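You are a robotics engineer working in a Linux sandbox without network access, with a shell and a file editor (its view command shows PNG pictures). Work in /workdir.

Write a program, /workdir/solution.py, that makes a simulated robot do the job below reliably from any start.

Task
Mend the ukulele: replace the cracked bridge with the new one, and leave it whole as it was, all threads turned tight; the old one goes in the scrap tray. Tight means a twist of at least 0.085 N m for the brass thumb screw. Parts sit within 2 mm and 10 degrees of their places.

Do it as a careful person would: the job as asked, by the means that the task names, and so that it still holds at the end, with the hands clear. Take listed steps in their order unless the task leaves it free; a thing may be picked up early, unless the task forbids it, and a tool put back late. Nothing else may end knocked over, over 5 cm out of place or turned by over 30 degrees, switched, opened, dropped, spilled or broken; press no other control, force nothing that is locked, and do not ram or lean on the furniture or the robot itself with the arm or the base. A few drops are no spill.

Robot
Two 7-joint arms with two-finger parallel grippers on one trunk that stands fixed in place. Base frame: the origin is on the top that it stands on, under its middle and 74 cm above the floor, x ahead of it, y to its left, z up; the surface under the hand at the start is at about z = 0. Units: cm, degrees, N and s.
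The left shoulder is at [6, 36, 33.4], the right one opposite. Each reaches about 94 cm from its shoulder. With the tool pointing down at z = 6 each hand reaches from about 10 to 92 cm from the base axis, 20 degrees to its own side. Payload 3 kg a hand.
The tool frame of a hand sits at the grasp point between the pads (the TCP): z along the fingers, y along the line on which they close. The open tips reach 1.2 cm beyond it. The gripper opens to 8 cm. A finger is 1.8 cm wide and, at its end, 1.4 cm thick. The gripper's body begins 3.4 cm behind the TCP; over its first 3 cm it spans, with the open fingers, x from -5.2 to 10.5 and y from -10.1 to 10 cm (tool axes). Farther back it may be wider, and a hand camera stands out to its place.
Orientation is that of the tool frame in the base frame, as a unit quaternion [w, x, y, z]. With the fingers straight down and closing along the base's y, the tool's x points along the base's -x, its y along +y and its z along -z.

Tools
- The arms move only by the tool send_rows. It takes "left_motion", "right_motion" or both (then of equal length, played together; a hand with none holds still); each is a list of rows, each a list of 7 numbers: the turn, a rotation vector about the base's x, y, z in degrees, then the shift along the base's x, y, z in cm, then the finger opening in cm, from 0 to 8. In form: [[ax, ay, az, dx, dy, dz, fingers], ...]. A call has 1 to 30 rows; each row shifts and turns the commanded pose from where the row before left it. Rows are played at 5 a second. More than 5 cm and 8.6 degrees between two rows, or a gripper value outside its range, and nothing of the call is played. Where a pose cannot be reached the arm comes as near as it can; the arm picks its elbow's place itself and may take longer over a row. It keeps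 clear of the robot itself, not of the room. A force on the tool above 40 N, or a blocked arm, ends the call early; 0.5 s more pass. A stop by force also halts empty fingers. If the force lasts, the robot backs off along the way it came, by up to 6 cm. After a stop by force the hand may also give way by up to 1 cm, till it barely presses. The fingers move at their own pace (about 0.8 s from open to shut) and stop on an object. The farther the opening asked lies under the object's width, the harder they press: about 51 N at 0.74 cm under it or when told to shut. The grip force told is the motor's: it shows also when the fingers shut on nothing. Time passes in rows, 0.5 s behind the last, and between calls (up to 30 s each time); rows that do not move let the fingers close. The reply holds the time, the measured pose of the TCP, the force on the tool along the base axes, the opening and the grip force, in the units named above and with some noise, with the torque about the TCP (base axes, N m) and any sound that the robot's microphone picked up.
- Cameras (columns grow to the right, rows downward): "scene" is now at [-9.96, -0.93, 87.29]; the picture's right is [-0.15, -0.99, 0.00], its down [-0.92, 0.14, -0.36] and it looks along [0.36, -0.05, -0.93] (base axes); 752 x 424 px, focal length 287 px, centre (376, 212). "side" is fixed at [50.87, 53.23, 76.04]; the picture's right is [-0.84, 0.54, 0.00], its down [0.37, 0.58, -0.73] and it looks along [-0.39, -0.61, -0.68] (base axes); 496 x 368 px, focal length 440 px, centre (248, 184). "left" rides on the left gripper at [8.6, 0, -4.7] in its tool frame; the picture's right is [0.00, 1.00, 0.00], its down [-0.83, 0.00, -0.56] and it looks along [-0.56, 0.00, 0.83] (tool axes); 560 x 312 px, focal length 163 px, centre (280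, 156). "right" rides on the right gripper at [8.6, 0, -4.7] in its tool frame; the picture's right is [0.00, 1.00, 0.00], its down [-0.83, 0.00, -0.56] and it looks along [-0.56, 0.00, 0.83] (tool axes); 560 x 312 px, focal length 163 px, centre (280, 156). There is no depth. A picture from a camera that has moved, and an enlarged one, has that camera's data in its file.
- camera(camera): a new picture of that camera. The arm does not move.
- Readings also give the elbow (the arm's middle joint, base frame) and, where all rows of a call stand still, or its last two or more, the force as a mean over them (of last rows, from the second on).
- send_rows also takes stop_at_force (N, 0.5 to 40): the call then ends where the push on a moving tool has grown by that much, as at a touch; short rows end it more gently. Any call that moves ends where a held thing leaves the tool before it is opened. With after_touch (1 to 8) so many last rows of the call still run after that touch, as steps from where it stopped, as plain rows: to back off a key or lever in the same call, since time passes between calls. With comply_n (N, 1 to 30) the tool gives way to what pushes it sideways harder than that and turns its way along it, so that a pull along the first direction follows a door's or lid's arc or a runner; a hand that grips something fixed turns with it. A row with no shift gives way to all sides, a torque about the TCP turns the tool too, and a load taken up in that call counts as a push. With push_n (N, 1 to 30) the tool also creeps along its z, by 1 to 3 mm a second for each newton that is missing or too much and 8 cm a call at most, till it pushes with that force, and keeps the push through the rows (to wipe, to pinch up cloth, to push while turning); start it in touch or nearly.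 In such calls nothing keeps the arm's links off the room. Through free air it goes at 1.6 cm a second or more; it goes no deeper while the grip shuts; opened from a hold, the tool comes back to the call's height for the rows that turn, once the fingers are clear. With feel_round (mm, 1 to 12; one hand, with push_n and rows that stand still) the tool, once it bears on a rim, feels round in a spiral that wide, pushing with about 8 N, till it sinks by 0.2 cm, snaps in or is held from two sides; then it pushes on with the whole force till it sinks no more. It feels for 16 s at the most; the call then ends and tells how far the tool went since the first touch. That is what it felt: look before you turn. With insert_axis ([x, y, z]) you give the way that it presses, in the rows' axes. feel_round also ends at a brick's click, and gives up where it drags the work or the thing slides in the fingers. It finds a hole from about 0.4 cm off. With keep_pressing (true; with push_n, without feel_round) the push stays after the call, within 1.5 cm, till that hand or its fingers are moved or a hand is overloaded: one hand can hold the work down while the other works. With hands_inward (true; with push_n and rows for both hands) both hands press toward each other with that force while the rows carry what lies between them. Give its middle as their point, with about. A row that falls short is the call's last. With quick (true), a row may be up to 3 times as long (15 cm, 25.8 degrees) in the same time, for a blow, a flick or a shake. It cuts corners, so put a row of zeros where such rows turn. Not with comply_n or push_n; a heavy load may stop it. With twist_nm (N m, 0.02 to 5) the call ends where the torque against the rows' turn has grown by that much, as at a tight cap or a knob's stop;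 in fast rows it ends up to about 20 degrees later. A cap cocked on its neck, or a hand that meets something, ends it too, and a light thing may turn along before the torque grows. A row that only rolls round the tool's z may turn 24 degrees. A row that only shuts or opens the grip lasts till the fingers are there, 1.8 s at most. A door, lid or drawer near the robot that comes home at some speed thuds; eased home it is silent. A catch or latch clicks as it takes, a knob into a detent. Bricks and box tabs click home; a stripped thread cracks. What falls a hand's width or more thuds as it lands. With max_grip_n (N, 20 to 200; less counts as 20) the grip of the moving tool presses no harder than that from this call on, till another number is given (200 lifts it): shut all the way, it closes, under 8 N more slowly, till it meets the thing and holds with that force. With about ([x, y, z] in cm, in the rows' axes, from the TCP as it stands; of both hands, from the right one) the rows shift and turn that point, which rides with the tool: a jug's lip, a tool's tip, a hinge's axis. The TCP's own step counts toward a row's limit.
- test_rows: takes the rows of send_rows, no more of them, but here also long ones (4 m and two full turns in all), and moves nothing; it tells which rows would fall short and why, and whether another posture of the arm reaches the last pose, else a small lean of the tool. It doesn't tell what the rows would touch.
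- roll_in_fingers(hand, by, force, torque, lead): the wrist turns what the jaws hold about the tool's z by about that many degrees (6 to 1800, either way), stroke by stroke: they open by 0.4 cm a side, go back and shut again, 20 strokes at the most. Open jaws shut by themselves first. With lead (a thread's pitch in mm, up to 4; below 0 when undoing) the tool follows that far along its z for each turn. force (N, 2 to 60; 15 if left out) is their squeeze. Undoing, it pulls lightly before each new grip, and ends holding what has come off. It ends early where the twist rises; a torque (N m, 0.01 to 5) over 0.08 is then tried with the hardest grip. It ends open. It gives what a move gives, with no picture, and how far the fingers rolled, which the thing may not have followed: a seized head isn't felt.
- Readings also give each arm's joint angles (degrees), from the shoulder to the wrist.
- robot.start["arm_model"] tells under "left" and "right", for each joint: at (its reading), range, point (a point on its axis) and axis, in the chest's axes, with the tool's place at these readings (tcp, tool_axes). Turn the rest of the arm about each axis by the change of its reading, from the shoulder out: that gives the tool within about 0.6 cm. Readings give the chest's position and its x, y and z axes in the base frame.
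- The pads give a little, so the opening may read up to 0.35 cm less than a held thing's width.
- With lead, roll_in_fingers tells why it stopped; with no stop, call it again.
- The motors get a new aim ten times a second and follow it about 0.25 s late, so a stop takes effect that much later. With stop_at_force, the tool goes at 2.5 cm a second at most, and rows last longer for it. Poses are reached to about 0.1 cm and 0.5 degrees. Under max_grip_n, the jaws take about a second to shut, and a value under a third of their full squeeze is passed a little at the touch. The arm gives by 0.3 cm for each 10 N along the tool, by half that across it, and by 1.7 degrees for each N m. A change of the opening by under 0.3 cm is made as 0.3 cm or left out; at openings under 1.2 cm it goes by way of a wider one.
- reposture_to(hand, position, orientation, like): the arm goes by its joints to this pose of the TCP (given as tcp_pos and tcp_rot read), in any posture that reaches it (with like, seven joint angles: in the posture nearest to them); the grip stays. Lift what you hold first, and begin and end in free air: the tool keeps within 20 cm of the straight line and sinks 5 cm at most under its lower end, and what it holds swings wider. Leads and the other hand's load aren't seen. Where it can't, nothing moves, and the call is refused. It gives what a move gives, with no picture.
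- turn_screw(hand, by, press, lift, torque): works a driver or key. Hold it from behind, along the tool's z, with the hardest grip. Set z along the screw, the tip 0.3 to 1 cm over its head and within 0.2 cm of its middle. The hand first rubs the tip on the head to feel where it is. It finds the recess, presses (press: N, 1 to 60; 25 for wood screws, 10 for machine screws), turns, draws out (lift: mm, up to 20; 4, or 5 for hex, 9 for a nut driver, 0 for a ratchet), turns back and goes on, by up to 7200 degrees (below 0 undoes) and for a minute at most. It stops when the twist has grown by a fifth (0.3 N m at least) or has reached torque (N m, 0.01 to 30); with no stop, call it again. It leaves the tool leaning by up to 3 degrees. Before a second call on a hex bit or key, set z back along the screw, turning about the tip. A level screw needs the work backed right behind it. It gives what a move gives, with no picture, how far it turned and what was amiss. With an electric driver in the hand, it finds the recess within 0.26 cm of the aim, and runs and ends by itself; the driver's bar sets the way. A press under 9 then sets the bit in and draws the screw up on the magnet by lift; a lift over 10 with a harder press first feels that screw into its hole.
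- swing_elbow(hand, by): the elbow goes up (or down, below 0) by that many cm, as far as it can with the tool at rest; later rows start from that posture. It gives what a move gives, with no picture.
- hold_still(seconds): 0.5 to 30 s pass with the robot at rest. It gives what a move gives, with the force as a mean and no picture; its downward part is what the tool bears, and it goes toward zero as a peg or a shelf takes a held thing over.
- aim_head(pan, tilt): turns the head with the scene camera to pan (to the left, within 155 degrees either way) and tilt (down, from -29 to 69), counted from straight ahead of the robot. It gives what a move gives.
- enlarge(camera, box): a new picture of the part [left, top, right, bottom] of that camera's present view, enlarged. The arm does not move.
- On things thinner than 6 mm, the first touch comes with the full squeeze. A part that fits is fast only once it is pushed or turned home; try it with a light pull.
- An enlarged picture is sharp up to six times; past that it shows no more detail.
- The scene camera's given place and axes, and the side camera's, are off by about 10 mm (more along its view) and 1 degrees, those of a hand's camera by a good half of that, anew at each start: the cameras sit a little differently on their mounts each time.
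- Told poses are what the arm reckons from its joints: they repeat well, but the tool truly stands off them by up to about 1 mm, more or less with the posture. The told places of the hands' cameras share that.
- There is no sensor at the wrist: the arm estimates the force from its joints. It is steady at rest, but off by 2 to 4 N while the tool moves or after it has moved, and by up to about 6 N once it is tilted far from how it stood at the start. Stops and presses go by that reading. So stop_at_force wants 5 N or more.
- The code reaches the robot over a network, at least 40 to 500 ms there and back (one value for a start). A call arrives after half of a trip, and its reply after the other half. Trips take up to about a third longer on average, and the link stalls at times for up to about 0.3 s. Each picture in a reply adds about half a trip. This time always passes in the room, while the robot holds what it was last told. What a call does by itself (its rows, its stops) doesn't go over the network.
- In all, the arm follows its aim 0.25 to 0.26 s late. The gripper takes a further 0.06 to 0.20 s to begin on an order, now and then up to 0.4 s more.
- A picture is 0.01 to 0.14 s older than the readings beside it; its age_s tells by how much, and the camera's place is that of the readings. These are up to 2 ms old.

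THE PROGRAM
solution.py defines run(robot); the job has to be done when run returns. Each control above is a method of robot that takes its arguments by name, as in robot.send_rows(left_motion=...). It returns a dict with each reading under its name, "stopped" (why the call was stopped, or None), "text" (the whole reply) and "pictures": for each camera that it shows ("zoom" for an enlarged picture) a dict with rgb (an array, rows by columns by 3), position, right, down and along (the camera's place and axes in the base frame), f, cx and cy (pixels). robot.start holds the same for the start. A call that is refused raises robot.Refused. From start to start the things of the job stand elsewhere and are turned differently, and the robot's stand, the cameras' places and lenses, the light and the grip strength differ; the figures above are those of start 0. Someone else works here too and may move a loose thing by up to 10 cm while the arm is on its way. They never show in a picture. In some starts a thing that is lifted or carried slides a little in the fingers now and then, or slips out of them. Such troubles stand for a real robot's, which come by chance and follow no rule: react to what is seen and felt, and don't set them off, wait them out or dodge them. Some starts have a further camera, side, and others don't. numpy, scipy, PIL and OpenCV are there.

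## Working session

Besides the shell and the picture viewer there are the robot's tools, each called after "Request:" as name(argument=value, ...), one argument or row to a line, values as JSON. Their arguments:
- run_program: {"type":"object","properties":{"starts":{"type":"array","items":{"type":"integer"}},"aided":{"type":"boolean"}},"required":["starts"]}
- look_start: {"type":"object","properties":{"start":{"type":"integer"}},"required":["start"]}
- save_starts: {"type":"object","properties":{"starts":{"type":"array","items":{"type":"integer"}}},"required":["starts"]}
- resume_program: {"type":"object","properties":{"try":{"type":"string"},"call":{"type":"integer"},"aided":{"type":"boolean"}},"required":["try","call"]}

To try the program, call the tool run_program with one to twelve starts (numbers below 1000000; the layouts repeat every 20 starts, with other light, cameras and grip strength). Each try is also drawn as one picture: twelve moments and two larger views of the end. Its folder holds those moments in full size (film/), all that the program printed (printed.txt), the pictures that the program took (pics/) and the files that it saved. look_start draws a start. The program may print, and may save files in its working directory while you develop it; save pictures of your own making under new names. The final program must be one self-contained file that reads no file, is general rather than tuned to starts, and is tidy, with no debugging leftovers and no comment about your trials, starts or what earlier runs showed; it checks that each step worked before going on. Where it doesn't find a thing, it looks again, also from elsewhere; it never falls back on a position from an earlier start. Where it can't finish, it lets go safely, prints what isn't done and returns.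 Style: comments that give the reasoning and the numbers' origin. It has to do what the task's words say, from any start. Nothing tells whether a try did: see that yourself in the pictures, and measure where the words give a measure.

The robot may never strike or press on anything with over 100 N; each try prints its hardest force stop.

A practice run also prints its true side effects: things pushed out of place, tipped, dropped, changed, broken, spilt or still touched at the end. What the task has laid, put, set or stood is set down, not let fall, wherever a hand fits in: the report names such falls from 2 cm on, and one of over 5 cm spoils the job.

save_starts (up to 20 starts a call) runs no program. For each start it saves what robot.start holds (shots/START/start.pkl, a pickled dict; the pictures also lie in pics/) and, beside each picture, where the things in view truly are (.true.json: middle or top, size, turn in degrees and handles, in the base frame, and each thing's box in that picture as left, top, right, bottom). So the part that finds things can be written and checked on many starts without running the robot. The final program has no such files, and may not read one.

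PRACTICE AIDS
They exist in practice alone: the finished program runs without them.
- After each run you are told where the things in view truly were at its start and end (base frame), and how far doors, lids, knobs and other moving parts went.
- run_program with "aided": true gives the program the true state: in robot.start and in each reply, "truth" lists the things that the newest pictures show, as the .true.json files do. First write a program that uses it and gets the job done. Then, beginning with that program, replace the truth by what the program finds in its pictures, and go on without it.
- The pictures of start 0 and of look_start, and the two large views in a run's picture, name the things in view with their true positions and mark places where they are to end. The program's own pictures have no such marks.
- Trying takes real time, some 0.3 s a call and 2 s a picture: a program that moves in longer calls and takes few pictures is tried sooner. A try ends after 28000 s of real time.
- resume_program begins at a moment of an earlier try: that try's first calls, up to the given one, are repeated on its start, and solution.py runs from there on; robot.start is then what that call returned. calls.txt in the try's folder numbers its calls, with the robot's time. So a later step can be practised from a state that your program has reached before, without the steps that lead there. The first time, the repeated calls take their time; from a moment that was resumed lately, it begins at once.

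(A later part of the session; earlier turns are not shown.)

View /workdir/runs/058_start243/film.png

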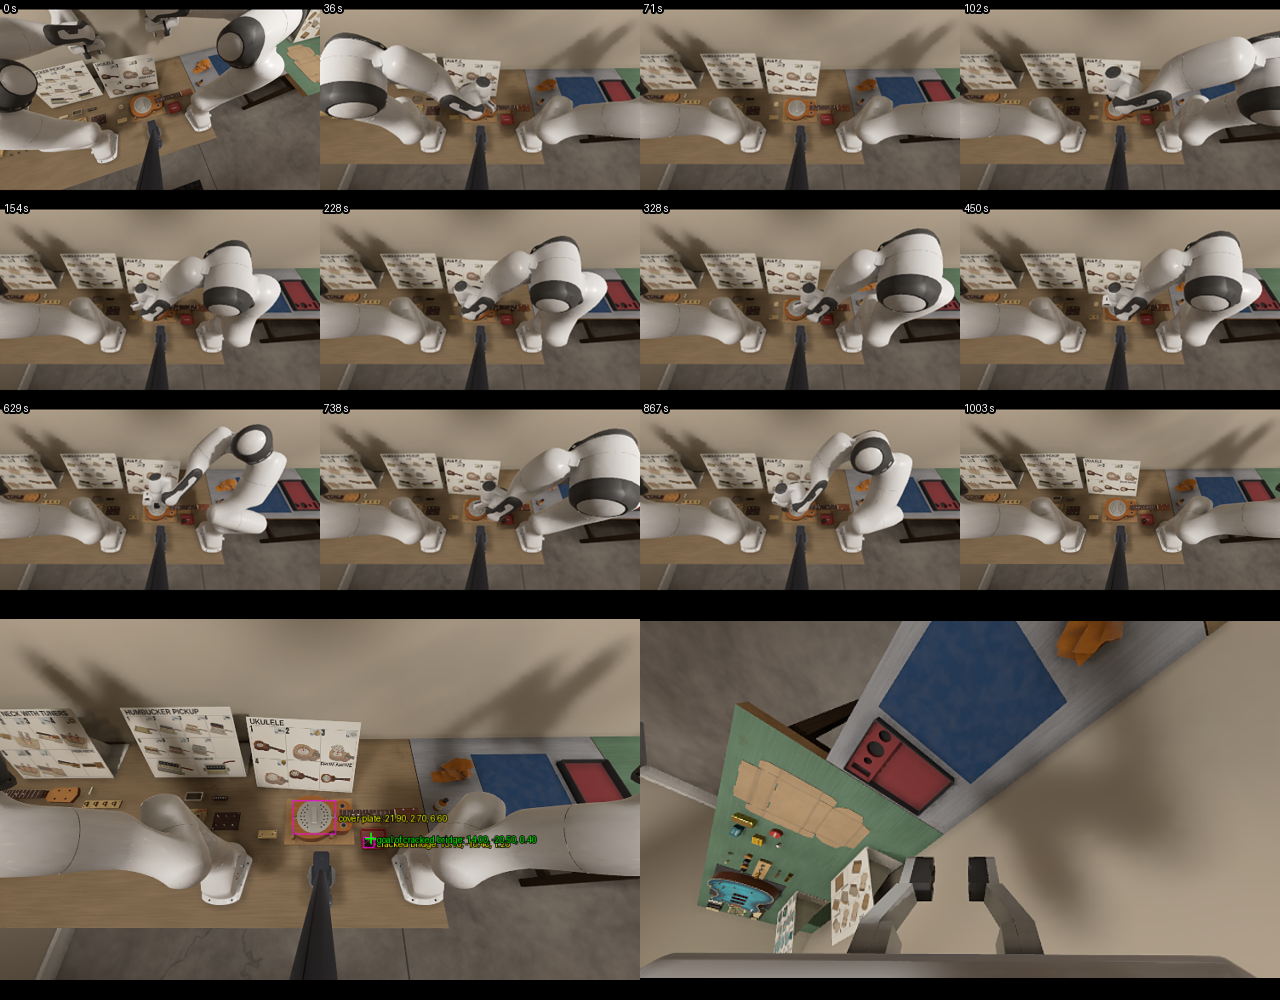

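```bash
cd /workdir && sed -n 1375,1611p solution.py
```

```text
        arm, screw = self.arm, self.arm.load
        for nudge in NUDGES:
            arm.move(Pose(hole.p + (SHANK + 0.8 + SCREW_GRIP_Z) * Z, arm.pose.R), step=1.0)
            self.measure_load(SCREW)
            view = arm.look(hole.p, shape.radius + 0.5)
            hole = self.see(shape, hole, 0.5, view=view)
            if not hole:
                raise Failed("the hole for a thumb screw is not in sight")
            offset = thread_offset(view, hole.p) if shape is EAR_HOLE else 0 * Z
            place = level(hole.p + offset + nudge + proud * Z, (arm.pose * screw.held).yaw)
            self.line_up(place.moved(-0.6 * offset), SHANK - proud + 0.2)
            left = self.set_down(place.moved(-0.6 * offset))
            if left > 0.2:      # the tip stands in the ear, on the wood: it draws the plate over the thread
                arm.feel((place * screw.held.inv()).at_height(arm.pose.p[2]), step=0.05, force=10)
                left = self.set_down(place)
            if left < 0.2:
                return
        raise Failed("a thumb screw does not go into its hole")

    def fetch_screw(self, side):
        screw = self.screws[side]
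        self.take_screw(side)
        self.over_hole(self.ear(side))
        self.insert_screw(EAR_HOLE, self.ear(side), THREAD)
        screw.pose = level((self.arm.pose * screw.held).p)
        self.arm.send([[0, 0, -ROLL, 0, 0, 0, 0]] * 3)
        self.arm.open(STROKE_OPENING)

    def start_screw(self, side):
        self.spin(side, self.screw_height(side), -1400)
        if self.screw_height(side) > THREAD - 0.15:
            raise Failed("a thumb screw does not take its thread")

    def tighten(self, side):
        """Run the screw down, then turn it with the hardest grip: that slips at about 0.2 N m,
        which is well over what is asked and does the thread no harm.
        """
        self.go_to_screw(side)
        height = self.screw_height(side)
        self.spin(side, height, -max(height, 0.01) / LEAD)
        self.spin(side, 0, -380, rows=4, force=HARDEST)
        tight = any(self.bears_twist(side, swing) for swing in (15, 5, -5))
        if self.screw_height(side) > 0.13 or not tight:
            raise Failed("a thumb screw does not get tight")

    def bears_twist(self, side, swing):
        """Whether the twist passes TIGHT before the screw turns; 0.03 N m more for the reading's noise."""
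        arm = self.arm
        start = self.screw_tool(side, PLATE_Z + SCREW_GRIP_Z, swing)
        arm.move(start)
        arm.shut(HARDEST)
        stopped = arm.send([[0, 0, -4, 0, 0, 0, 0]] * 4, twist_nm=TIGHT + 0.03)
        turned = np.degrees((arm.pose.R * start.R.inv()).magnitude())
        arm.open(STROKE_OPENING)
        return bool(stopped) and turned < 4

    # ---- cover plate

    def resting_places(self):
        """Where the plate can lie: clear of all known things, and on bare bench near the screw stand.

        Other things show as edges of over 25 % contrast. A hard shadow does too, so a few cm of
        such edge only count against a place.
        """
        wide = self.survey(self.new, self.tray)
        view = self.head_view(zoom_box(wide, self.stand.pose.p, 28))
        bench = at(self.stand.pose.p, 0) + grid(*[np.arange(-32, 32, 0.25)] * 2, 0).reshape(256, 256, 3)
        a, b, total = np.moveaxis(sample(view.edges(1.0), view.project(bench)), -1, 0)
        edges = (np.hypot(a, b) > 0.93 * total) | ~view.shows(bench)
        footprint = cv2.getStructuringElement(cv2.MORPH_ELLIPSE, (61, 61))
        clutter = cv2.filter2D(edges / 8, -1, footprint)[::4, ::4]          # in cm: an edge is two cells wide
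        spots = sorted(zip(bench[::4, ::4][clutter < 8], clutter[clutter < 8]),
                       key=lambda spot: gap(spot[0], self.stand.pose.p) + 2 * spot[1])
        things = self.obstacles(but=self.plate) + TRUNK + [Prism(self.new.pose, 0, 0, 4.5, 2)]
        rim = np.vstack(PLATE_RIM + [ring(3, 0, n=8)])[:, :3] - PLATE_DEPTH * Z
        # A hand can lean only along the strap, so that had best point at the gap before the mast.
        places = [level(at(spot, PLATE_DEPTH), yaw) for yaw in (-65, -90, -115) for spot, _ in spots[:200]]
        places = [place for place in places if all(thing.distance(place.apply(rim)).min() > 0.8 for thing in things)]
        if not places:
            raise Failed("there is no room to lay the cover plate down")
        return places

    def take_off_plate(self):
        if not self.load:
            self.rests = self.rests or self.resting_places()
            self.pick(self.plate, [self.right])
            self.lift_out(1.2)
        self.rest_plate()

    def rest_plate(self):
        self.lay_down(self.rests)
        seen = self.see(PLATE, self.plate.pose.at_height(PLATE_DEPTH), 1.5, 10)
        if not seen:
            raise Failed("the cover plate does not lie on the bench")
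        self.plate.pose = seen

    def measure_well(self, tool):
        """Measure the open ukulele from above, with the hand turned as it will work there."""
        self.approach([tool], 0)
        seen = self.see(WELL, self.ukulele, 0.8, 3) or self.see(WELL, self.ukulele, 4, 10)
        if not seen:
            raise Failed("the ukulele's well is not in sight")
        self.ukulele = seen

    def lower_plate(self):
        """Bring the held plate into the well, the way round that it was; tells whether it went in."""
        plate, place = self.plate, self.ukulele
        if plate.grip.pose.p[0]:        # held near an end, it sags too much
            return False
        for _ in range(3):
            if self.approach([place * plate.held.inv()], 3.5, self.new, needed=False) is None:
                break
            if not (self.measure_load(PLATE) and self.can_place(place, but=self.new)):
                break
            self.line_up(place, 0.8)
            if self.settle(place):
                return True
        return False

    def put_on_plate(self):
        plate = self.plate
        for _ in range(3):
            if not self.load:
                self.pick(plate, [self.right, self.left])
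            if self.lower_plate():
                break
            self.rest_plate()       # for a fresh grip
            self.measure_well(Pose(at(self.ukulele.p, 14), down(self.ukulele.yaw + 180)))
        else:
            raise Failed("the cover plate does not go into the well")
        self.let_go()
        seen = self.see(PLATE, self.ukulele, 0.6, 3, FREE)
        if not seen or seen.tilt > 1.5 or seen.p[2] > PLATE_Z + 0.12:
            raise Failed("the cover plate does not sit in the well")
        plate.pose = self.ukulele = level(at(seen.p, PLATE_Z), seen.yaw)

    # ---- bridges

    def seat(self):
        return self.ukulele.at_height(SEAT_Z)

    def in_tray(self, pose):
        return in_box(self.tray.pose.inv().apply(pose.p), (-3.5, -4.5, -1), (3.5, 4.5, TRAY_RIM_Z - 0.5))

    def tray_goals(self):
        """Tool poses that stand the held bridge in the tray, the easiest first.

        The tray lies between the ukulele's neck and the other arm's column, so the hand may have to lean.
        """
        arm, held, tray = self.arm, self.old.held, self.tray.pose
        middle, goals = arm.middle_yaw(tray.p), []
        for tilt in [0 * Z] + [axis for angle in (7, 14, 19, 24, 30) for axis in ring(angle, 0, n=28)[:, :3]]:
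            for swing in range(-130, 131, 10):
                rotation = turn(tilt) * down(middle + swing)
                slant = np.sin(np.radians(Pose(held.p, rotation * held.R).tilt))
                for spot in tray.apply(grid((-1, 0, 0.6, 1.2), (-2.1, 0, 2.1), TRAY_FLOOR_Z + 2 * slant)):
                    goal = Pose(spot - rotation.apply(held.p), rotation)
                    cramped = max(0, 1.5 - arm.leeway(goal))
                    goals.append((np.linalg.norm(tilt) + 25 * cramped + abs(swing) / 8 + gap(spot, tray.p), goal))
        return [goal for _, goal in sorted(goals, key=lambda g: g[0])]

    def scrap_old_bridge(self):
        old = self.old
        if not old.pose:
            self.use(self.left)
            self.measure_well(Pose(at(self.ukulele.p, 14), down(self.ukulele.yaw + 180)))
            old.pose = self.seat()
        if not self.load and (old.lost_at or self.in_tray(old.pose)):
            self.find(old)
            if self.in_tray(old.pose):
                return
        if not self.load:
            self.pick(old, [self.left])
            self.lift_out(0.8)
        arm = self.arm
        for _ in range(4):
            goals = self.tray_goals()
            goal = goals[self.approach(goals, 10)]
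            held = old.held
            self.measure_load(BRIDGE)
            seen = self.see(TRAY, self.tray.pose, 1.5, 6) or self.see(TRAY, self.tray.pose, 12, 90)
            if not seen:
                raise Failed("the scrap tray is not in sight")
            before, self.tray.pose = self.tray.pose, seen
            if gap(before.p, seen.p) < 0.25 and np.linalg.norm(held.p - old.held.p) < 0.25:
                break
        arm.feel(goal.moved(1.2 * Z), step=0.5, force=9)
        left = arm.feel(goal.moved(-0.4 * Z))
        if left > 1.4:
            raise Failed("the hand does not get down into the scrap tray")
        self.let_go(10)
        seen = self.see(BRIDGE, level(at(old.pose.p, TRAY_FLOOR_Z), old.pose.yaw), 2, 30)
        if not (seen and self.in_tray(seen)):
            raise Failed("the cracked bridge does not stand in the scrap tray")
        old.pose = seen

    def lower_bridge(self):
        """Bring the held bridge into its ring, whichever way round suits the wrist; tells whether it went in."""
        arm, grip = self.arm, self.new.grip.pose
        half = min((level(0 * Z, yaw) for yaw in (0, 180)), key=lambda h: arm.strain(self.seat() * h * grip))
        for _ in range(3):
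            self.measure_well((self.seat() * half * grip).moved(7 * Z))
            place = self.seat() * half
            arm.feel((place * grip).moved(1.9 * Z), step=0.5, force=10)
            self.measure_load(BRIDGE)
            if not self.can_place(place):
                break
            self.line_up(place, 0.5)
            if self.settle(place):
                return True
        return False

    def seat_new_bridge(self):
        new = self.new
        if self.load:       # it has not gone in as it is held, so it gets a fresh grip
            self.lay_down([self.bridge_rest * level(0 * Z, yaw) for yaw in range(0, 360, 30)])
        self.pick(new, [self.right, self.left])
        self.bridge_rest = self.bridge_rest or new.pose
        if not self.lower_bridge():
            raise Failed("the new bridge does not go into its ring")
        self.let_go(7)
        view = self.arm.look(self.ukulele.p, WELL.radius + 0.6)
        self.ukulele = self.see(WELL, self.ukulele, 0.6, 2, view=view) or self.ukulele
        seen = self.see(BRIDGE, self.seat(), 0.6, 10)
        new.pose = seen or new.pose
        if not (seen and gap(seen.p, self.ukulele.p) < 0.15 and abs((self.ukulele.inv() * seen).yaw) < 6):
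            raise Failed("the new bridge does not sit in its ring")


def run(robot):
    job = Job(robot)
    steps = job.steps()
    for number, (name, step) in enumerate(steps):
        if not job.attempt(name, step):
            print("Not done:", "; ".join(name for name, _ in steps[number:]))
            break
    job.attempt("get the hands clear", job.stand_back)
```

View /workdir/pics/ends_058.png

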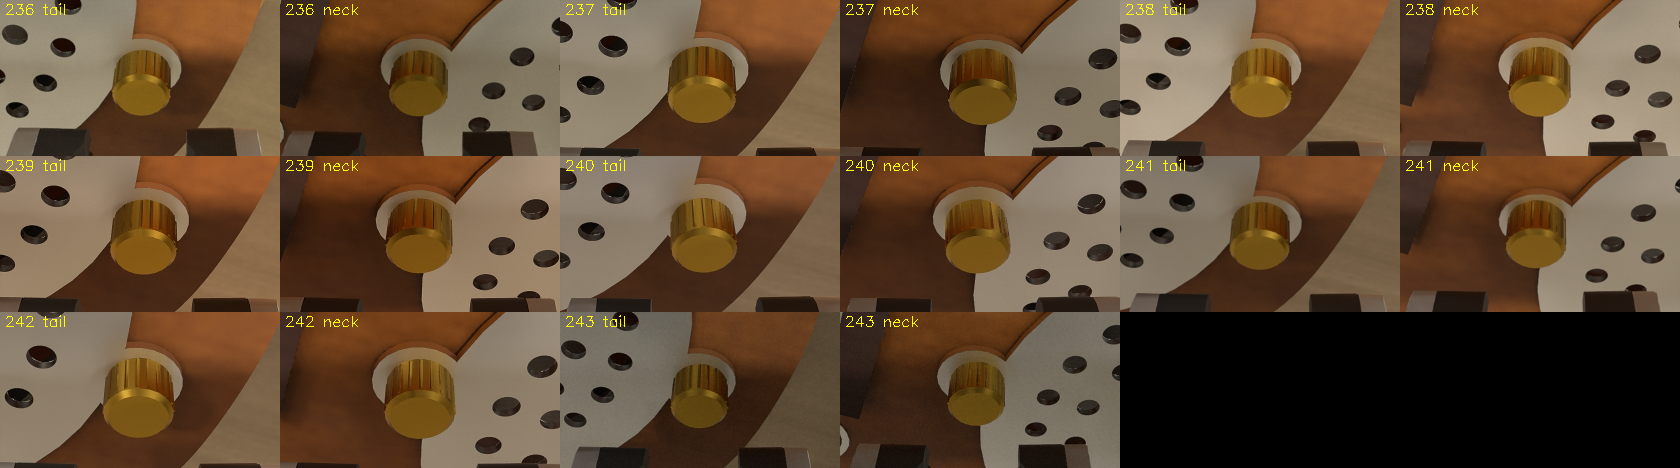

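```bash
cd /workdir && cmp solution.py dev/sol_057.py && python3 -m py_compile solution.py && echo ok && grep -n "^TIGHT" solution.py; grep -n "^import\|^from" solution.py
```

```text
ok
1113:TIGHT = 0.085           # N m
12:import copy
13:from collections import namedtuple
14:from itertools import islice, product
16:import cv2
17:import numpy as np
18:from scipy.optimize import least_squares
19:from scipy.spatial.transform import Rotation
```

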